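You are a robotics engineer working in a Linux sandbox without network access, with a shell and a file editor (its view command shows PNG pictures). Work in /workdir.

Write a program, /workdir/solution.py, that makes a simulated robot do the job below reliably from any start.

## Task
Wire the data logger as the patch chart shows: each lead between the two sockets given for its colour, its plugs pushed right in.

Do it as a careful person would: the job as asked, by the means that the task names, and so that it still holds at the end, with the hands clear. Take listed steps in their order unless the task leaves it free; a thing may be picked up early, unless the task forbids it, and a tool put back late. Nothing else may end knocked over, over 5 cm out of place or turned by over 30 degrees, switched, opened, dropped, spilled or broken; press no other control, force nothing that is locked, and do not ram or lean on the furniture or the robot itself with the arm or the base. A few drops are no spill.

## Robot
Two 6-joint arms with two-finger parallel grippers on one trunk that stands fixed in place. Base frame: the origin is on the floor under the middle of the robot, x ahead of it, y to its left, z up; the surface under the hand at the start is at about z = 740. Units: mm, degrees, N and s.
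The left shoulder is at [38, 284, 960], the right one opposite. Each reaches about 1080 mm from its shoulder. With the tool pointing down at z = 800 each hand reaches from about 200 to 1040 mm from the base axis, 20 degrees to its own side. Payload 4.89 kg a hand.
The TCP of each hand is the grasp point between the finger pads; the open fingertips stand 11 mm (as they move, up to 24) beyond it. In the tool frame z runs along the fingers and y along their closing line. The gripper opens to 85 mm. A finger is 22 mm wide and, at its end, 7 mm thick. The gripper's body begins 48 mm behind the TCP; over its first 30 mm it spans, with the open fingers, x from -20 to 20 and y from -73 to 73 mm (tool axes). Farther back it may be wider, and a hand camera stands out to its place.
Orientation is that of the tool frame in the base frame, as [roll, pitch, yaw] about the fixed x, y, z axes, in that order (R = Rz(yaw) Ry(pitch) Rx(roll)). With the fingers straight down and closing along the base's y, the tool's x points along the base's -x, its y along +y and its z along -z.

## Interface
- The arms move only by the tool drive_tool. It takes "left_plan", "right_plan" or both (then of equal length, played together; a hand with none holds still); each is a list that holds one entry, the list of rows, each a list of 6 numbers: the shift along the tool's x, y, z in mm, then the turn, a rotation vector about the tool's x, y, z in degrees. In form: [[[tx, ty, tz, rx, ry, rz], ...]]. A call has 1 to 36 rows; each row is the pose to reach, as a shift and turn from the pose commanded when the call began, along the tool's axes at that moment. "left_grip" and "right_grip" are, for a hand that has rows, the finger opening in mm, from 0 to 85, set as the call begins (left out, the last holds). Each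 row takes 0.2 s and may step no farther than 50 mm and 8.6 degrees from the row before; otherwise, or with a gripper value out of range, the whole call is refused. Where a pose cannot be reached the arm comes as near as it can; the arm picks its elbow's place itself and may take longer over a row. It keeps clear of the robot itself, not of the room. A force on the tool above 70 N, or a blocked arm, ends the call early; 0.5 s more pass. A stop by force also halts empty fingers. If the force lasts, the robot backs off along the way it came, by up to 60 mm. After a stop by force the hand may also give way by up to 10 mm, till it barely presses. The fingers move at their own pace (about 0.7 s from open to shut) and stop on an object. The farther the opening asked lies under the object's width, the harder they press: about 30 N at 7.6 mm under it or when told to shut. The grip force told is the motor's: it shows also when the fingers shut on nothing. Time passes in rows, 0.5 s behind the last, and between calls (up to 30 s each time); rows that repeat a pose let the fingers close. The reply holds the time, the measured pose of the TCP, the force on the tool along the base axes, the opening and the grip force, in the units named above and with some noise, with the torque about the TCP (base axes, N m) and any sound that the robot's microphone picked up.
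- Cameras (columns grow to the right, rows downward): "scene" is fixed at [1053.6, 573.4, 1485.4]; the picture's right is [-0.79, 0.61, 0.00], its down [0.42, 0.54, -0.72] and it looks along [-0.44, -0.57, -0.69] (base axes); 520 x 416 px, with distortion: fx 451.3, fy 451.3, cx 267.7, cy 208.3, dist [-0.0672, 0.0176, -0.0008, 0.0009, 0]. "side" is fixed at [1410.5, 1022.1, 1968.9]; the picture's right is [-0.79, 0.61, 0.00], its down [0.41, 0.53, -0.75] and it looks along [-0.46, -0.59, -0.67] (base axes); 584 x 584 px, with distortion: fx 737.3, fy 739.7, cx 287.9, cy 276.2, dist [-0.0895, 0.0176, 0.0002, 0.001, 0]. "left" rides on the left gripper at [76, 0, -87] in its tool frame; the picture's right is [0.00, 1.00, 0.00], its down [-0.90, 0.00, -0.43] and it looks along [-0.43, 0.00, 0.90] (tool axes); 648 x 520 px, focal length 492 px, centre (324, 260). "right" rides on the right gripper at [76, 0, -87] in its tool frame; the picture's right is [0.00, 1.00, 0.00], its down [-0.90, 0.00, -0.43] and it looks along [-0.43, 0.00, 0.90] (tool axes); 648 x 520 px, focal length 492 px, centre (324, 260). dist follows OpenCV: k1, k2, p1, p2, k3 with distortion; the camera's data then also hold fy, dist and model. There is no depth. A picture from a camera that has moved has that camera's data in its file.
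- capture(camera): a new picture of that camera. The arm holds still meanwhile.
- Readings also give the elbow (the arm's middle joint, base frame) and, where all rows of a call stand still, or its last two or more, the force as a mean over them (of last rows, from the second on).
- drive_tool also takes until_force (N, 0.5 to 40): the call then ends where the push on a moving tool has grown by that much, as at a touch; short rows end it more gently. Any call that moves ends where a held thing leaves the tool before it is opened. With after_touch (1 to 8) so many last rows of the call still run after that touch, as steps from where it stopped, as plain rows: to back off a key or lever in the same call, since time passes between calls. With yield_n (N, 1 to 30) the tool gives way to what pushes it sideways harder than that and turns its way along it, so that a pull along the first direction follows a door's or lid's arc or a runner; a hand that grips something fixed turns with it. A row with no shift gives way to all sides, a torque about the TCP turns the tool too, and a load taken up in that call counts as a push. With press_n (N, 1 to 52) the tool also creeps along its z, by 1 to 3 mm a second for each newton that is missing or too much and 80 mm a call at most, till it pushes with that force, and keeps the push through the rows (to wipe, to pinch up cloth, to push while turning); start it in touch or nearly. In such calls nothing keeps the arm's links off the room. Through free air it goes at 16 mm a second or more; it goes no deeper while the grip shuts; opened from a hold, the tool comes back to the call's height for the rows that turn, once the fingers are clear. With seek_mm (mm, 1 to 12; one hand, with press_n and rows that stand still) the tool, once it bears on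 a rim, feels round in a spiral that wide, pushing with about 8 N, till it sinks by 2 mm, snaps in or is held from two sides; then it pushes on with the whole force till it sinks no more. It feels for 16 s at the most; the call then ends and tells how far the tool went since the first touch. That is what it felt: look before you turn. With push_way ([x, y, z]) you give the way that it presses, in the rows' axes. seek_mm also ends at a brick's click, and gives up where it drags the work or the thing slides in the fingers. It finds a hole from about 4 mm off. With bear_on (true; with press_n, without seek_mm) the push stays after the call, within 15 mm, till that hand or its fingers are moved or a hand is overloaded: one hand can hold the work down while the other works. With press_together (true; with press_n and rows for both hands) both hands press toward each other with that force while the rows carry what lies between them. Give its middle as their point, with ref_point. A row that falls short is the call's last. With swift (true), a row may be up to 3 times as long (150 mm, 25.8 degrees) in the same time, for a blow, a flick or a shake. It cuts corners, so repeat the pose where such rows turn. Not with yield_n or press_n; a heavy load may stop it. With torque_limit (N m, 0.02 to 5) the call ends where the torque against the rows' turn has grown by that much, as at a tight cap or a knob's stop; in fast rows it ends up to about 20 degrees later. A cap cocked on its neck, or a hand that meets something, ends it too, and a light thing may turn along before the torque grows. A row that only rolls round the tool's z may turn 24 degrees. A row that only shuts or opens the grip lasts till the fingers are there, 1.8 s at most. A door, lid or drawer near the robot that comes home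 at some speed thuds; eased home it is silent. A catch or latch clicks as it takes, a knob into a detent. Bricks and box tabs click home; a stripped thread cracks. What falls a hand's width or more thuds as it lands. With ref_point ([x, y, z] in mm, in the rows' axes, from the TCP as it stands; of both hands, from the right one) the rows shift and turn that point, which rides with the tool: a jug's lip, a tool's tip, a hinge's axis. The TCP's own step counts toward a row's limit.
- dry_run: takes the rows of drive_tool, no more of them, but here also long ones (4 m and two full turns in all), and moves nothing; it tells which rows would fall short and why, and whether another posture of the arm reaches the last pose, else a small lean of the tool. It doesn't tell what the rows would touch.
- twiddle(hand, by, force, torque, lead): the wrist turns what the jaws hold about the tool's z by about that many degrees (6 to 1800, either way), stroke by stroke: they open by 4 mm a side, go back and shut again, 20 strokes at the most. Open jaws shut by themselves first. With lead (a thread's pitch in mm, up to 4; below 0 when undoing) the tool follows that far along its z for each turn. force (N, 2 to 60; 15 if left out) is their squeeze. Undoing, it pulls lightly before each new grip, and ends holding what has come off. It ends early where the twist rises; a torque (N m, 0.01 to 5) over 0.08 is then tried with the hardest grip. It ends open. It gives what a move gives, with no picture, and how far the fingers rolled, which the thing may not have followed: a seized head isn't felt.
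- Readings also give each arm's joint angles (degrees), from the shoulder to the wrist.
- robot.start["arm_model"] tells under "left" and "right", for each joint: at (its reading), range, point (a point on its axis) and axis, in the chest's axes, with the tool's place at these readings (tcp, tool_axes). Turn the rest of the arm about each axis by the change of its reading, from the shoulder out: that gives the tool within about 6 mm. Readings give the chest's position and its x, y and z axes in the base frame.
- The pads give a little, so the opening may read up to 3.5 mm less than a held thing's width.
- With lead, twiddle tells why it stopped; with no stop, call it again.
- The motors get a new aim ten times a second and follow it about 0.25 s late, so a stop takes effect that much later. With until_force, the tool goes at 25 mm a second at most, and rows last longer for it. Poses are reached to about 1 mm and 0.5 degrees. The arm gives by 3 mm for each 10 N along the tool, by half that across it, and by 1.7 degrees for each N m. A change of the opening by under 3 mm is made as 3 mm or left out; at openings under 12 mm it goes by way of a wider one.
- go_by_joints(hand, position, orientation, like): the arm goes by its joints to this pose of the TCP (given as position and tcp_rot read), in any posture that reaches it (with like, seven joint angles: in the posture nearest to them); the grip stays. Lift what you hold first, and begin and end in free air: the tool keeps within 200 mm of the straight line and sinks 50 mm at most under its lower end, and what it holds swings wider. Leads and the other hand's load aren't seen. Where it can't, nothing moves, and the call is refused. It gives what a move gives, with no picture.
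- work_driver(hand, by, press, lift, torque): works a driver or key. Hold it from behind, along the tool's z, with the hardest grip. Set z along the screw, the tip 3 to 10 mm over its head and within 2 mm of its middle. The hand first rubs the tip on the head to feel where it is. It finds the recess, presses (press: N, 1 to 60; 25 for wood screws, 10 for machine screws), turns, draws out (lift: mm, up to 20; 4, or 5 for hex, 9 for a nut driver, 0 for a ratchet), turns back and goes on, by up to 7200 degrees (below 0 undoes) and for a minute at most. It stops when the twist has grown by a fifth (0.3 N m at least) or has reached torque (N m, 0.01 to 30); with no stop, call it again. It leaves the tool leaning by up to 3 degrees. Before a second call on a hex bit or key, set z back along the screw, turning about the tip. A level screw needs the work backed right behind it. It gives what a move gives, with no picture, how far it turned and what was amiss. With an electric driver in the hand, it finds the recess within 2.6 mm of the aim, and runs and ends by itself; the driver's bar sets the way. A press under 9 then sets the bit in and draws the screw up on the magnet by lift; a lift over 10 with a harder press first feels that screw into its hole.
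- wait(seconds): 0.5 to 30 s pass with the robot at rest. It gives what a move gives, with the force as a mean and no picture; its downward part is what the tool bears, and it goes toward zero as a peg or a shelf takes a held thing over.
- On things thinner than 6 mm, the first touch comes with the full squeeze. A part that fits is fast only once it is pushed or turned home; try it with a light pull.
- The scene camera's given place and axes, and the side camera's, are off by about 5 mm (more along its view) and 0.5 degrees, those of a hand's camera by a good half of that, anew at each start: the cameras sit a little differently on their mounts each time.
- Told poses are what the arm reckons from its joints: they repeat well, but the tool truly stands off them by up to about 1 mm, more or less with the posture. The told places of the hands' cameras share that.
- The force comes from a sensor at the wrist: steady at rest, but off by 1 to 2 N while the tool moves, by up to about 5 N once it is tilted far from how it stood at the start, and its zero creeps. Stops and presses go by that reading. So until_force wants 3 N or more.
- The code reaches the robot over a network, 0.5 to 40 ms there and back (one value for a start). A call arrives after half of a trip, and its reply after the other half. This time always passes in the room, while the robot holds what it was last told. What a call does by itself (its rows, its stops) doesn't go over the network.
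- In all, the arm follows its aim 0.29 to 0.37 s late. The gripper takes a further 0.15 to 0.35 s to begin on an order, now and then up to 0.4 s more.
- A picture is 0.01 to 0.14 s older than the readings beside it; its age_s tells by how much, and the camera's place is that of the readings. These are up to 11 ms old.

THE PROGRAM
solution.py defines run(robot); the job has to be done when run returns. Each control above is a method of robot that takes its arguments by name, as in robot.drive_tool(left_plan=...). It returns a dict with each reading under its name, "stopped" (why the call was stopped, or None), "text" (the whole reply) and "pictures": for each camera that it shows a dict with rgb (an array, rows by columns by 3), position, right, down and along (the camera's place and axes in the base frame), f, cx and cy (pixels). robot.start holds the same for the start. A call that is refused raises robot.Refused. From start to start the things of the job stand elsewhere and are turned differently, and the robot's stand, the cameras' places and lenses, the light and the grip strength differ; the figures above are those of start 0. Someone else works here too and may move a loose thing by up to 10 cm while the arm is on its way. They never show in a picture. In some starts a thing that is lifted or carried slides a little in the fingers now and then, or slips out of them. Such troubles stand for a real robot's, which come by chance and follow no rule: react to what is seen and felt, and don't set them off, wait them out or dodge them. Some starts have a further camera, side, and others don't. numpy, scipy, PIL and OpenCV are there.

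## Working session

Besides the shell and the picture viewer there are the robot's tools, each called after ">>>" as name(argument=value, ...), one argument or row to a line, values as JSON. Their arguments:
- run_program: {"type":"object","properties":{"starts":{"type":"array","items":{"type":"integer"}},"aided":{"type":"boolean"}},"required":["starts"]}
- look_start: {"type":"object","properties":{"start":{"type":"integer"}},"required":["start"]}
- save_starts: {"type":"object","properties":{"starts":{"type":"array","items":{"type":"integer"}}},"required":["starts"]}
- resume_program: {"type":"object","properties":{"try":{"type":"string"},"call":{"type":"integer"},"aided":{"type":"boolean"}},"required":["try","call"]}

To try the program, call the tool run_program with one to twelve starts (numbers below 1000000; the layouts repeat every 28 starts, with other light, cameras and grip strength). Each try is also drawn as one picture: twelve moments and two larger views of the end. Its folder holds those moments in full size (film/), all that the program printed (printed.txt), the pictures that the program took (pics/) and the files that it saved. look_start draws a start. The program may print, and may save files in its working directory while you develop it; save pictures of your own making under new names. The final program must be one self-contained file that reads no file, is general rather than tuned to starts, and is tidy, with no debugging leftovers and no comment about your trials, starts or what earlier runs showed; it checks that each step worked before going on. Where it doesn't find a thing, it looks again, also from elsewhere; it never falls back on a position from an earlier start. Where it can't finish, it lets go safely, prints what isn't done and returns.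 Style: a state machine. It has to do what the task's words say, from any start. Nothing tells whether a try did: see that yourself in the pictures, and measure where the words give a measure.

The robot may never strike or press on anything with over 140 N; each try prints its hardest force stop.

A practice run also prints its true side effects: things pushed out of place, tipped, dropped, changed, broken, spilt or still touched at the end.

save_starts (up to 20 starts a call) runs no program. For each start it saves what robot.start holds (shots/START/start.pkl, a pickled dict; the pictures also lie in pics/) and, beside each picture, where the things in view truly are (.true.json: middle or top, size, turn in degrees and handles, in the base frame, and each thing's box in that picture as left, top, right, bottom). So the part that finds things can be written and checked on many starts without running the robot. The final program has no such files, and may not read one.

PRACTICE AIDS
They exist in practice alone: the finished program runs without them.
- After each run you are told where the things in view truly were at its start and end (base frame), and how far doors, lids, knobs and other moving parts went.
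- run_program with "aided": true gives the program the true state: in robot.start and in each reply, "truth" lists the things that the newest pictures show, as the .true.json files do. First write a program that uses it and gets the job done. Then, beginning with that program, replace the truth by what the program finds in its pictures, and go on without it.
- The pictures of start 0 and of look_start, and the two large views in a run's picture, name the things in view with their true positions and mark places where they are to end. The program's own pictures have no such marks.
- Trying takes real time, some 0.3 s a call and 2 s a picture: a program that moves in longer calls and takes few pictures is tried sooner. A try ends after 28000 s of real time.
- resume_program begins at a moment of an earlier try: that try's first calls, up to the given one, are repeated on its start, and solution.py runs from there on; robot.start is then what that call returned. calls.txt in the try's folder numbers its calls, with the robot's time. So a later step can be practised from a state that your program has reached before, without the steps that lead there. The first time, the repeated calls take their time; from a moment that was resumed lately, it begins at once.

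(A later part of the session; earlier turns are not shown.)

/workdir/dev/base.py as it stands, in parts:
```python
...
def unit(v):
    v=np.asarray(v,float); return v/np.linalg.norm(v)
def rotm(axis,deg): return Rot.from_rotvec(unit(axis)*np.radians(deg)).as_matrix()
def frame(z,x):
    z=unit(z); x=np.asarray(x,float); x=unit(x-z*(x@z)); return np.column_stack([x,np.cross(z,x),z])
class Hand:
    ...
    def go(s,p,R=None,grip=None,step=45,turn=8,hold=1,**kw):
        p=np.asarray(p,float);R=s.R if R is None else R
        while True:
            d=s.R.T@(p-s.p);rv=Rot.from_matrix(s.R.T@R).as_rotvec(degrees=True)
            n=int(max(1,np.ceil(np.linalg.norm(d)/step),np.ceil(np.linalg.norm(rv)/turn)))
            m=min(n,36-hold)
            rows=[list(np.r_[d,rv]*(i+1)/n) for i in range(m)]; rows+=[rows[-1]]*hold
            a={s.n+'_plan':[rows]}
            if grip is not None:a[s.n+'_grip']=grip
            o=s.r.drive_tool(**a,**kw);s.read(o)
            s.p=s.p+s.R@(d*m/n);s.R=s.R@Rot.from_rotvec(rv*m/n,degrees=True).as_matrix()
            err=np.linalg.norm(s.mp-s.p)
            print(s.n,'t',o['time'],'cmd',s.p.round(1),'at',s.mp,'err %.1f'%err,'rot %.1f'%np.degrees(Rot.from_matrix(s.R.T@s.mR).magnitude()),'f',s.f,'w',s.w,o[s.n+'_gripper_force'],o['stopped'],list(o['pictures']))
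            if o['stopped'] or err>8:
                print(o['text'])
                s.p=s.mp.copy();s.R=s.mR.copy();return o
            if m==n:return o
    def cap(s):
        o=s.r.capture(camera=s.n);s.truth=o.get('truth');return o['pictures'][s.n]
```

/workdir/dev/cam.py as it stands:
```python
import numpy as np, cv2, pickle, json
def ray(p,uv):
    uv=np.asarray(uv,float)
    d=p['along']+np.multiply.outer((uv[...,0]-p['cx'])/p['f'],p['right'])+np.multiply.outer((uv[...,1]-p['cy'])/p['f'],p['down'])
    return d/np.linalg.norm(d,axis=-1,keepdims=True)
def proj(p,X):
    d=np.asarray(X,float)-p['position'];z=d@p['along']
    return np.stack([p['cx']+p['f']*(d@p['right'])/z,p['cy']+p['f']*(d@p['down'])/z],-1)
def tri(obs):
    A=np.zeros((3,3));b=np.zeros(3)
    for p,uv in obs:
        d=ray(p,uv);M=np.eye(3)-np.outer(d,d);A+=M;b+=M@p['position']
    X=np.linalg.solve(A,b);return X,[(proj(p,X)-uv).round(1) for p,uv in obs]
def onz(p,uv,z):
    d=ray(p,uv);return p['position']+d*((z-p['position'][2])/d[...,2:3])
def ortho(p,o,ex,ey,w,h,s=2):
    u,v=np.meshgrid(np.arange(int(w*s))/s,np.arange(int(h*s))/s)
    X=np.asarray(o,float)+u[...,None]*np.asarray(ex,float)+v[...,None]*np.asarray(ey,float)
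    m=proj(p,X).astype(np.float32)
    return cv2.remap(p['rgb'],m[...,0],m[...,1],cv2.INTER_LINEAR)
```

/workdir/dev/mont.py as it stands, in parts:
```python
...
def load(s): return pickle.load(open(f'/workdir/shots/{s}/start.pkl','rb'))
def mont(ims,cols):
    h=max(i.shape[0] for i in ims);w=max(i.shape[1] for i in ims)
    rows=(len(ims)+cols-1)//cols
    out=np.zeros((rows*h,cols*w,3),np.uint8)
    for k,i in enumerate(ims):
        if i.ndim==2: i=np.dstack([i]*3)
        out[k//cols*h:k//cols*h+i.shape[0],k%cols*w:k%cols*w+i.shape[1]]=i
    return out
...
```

View /workdir/view/a.png

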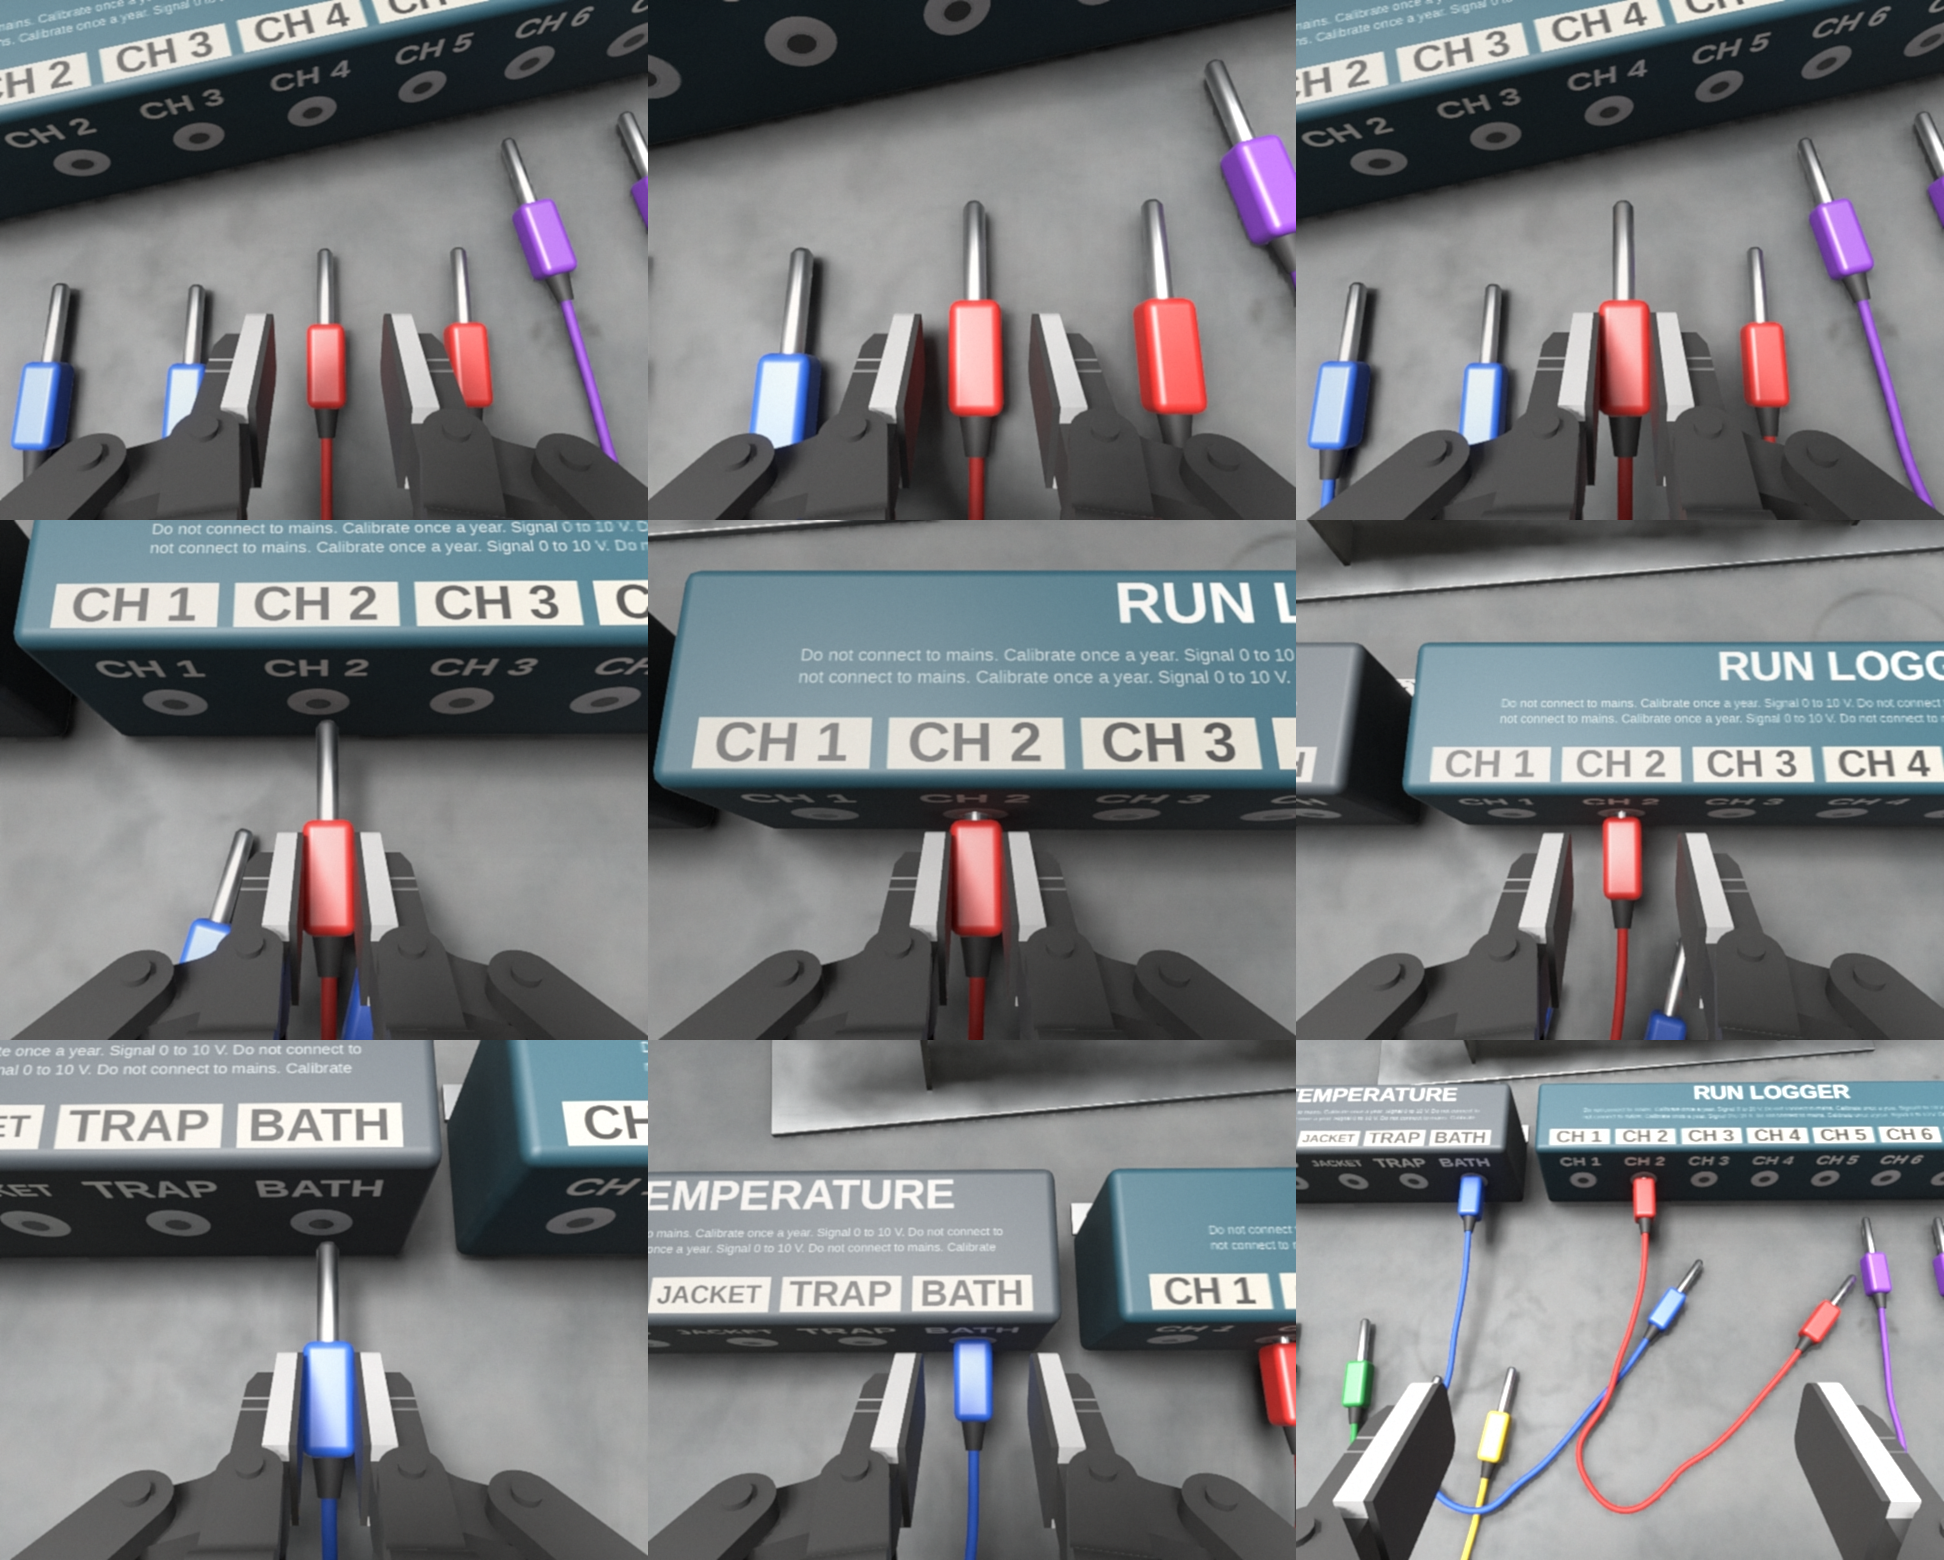

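```bash
cd /workdir; cat >> dev/cam.py <<'E'
def projd(p,X):
    d=np.asarray(X,float)-p['position'];z=d@p['along'];x=(d@p['right'])/z;y=(d@p['down'])/z
    if 'dist' in p:
        k1,k2,p1,p2,k3=p['dist'][:5];r=x*x+y*y;g=1+r*(k1+r*(k2+r*k3))
        x,y=x*g+2*p1*x*y+p2*(r+2*x*x),y*g+p1*(r+2*y*y)+2*p2*x*y
    return np.stack([p['cx']+p['f']*x,p['cy']+p.get('fy',p['f'])*y],-1)
def ortho(p,o,ex,ey,w,h,s=2):
    u,v=np.meshgrid(np.arange(int(w*s))/s,np.arange(int(h*s))/s)
    X=np.asarray(o,float)+u[...,None]*np.asarray(ex,float)+v[...,None]*np.asarray(ey,float)
    m=projd(p,X).astype(np.float32)
    return cv2.remap(p['rgb'],m[...,0],m[...,1],cv2.INTER_LINEAR)
E
python3 - <<'E'
import sys; sys.path.insert(0,'/workdir/dev')
from cam import *; from mont import *
P=pickle.load(open('runs/004_start0/pics.pkl','rb'))
def o(i,x,y): return (P[i],np.array([x-648*(i%3),y-520*(i//3)],float))
print('ch1 label front-left',tri([o(2,1296+0,150),o(3,40,690),o(4,1101,689)][1:]))
print('ch7 label front-right',tri([o(0,346,36),o(1,1166,146),o(2,1932,149),o(5,1495,688)]))
ims=[]
for s in range(28):
    if s==13: continue
    d=load(s);p=d['pictures']['side']
    im=ortho(p,[1200,-450,800],[-1,0,0],[0,1,0],1000,700,0.48)[:,:,::-1].copy()
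    for x in range(300,1200,100):
        cv2.line(im,(int((1200-x)*.48),0),(int((1200-x)*.48),400),(0,255,255) if x==1000 else (255,255,255),1)
    for y in range(-400,250,100):
        cv2.line(im,(0,int((y+450)*.48)),(500,int((y+450)*.48)),(0,255,255) if y==-100 else (255,255,255),1)
    cv2.putText(im,str(s),(5,30),0,1,(0,0,255),2);ims.append(im)
cv2.imwrite('view/a.png',mont(ims[:16],4));cv2.imwrite('view/b.png',mont(ims[16:],4))
print(set(load(s)['pictures']['scene'].get('model') for s in range(13)))
E
```

```text
ch1 label front-left (array([795.76321084, -93.50399226, 803.065556  ]), [array([0. , 0.4]), array([ 0. , -0.3])])
ch7 label front-right (array([502.17090009, -95.04945855, 801.6317105 ]), [array([-0. ,  0.3]), array([ 1.3, -1.3]), array([-1.4,  0.9]), array([-0.7,  0.8])])
{'radial'}
```

View /workdir/view/a.png

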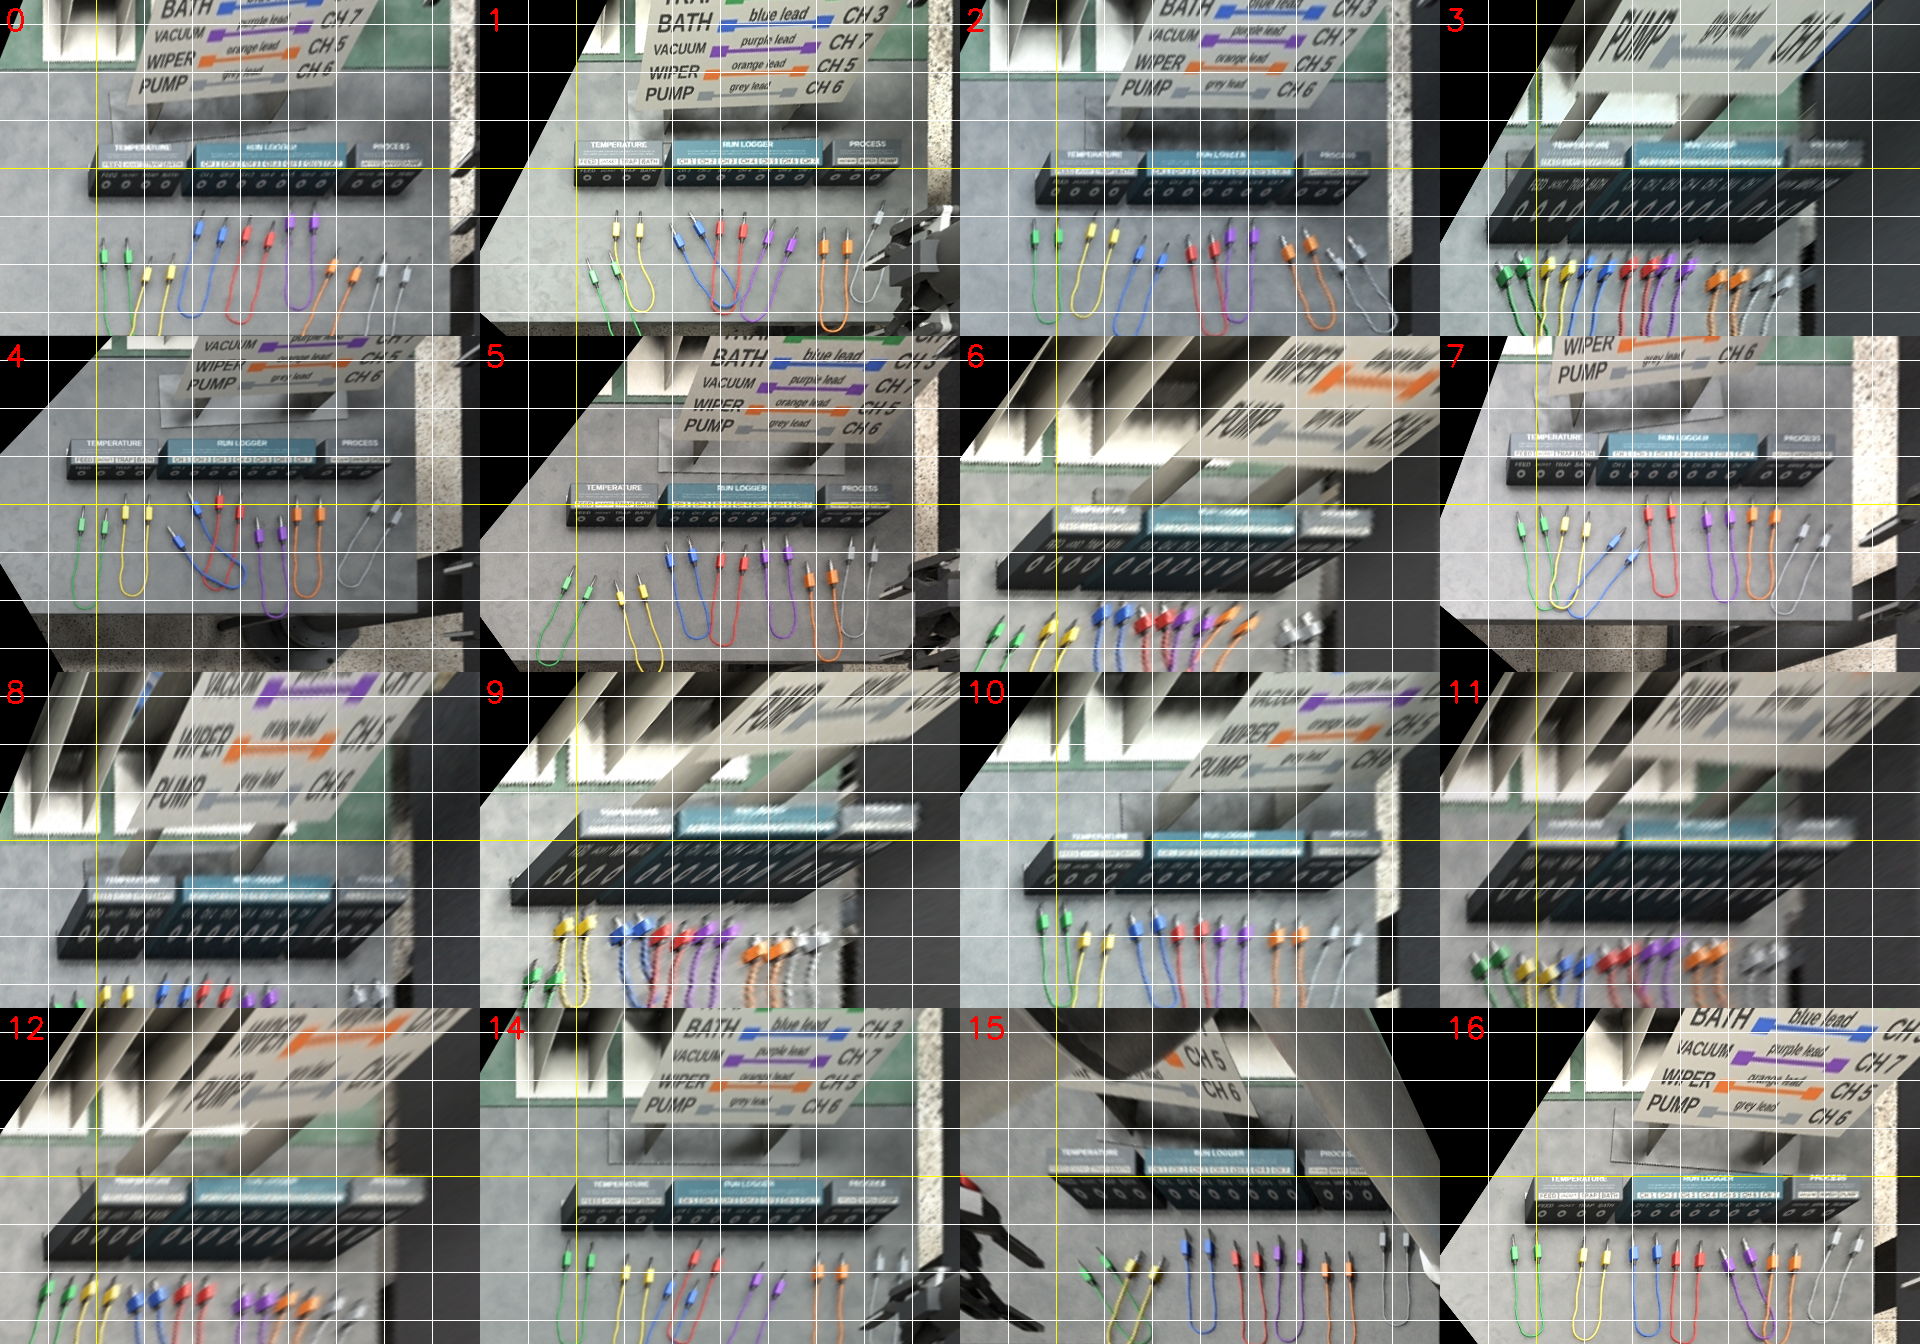

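View /workdir/view/b.png

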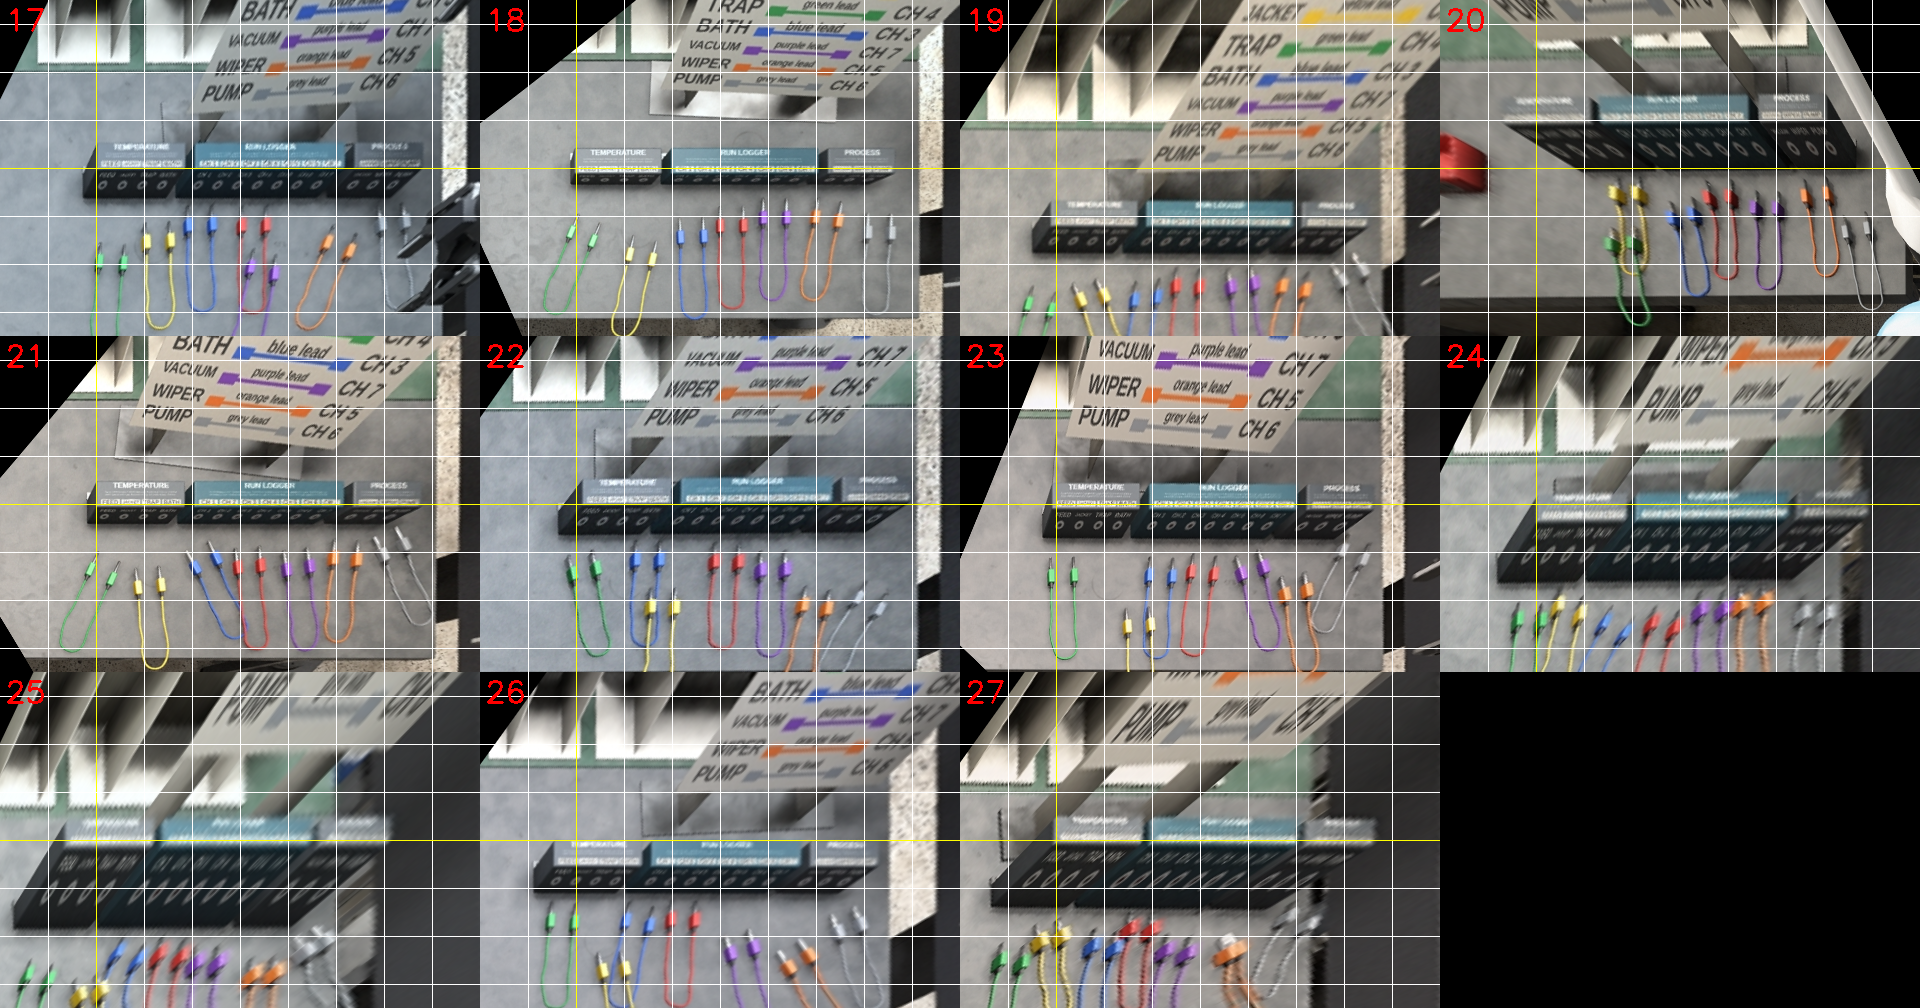

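```bash
cd /workdir; cat > dev/ex3.py <<'E'
def tool(axis,pitch,roll=0):
    axis=unit(axis); up=unit(np.array([0,0,1.])-axis*axis[2]); up=rotm(axis,roll)@up
    a=np.radians(pitch)
    return frame(axis*np.sin(a)-up*np.cos(a),axis*np.cos(a)+up*np.sin(a))
def run(robot):
    L=Hand(robot,'left')
    pics=[]
    y=np.median([t['centre'][1] for t in robot.start['truth'] if 'plug' in t['name']])
    L.go([680,380,1060],tool([0,-1,0],78),grip=85,hold=2);pics.append(L.cap())
    L.go([700,y+200,1020],tool([0,-1,0],85),hold=2);pics.append(L.cap())
    for x in (850,680,480):
        L.go([x,y+130,920],tool([0,-1,0],55),hold=2);pics.append(L.cap())
    for x in (430,650,850):
        L.go([x,y+110,940],tool([0,-1,0],35,0 if x<800 else 0),hold=2);pics.append(L.cap())
    pickle.dump(pics,open('pics.pkl','wb'))
E
cat dev/base.py dev/ex3.py > solution.py
```

```text
(no output)
```

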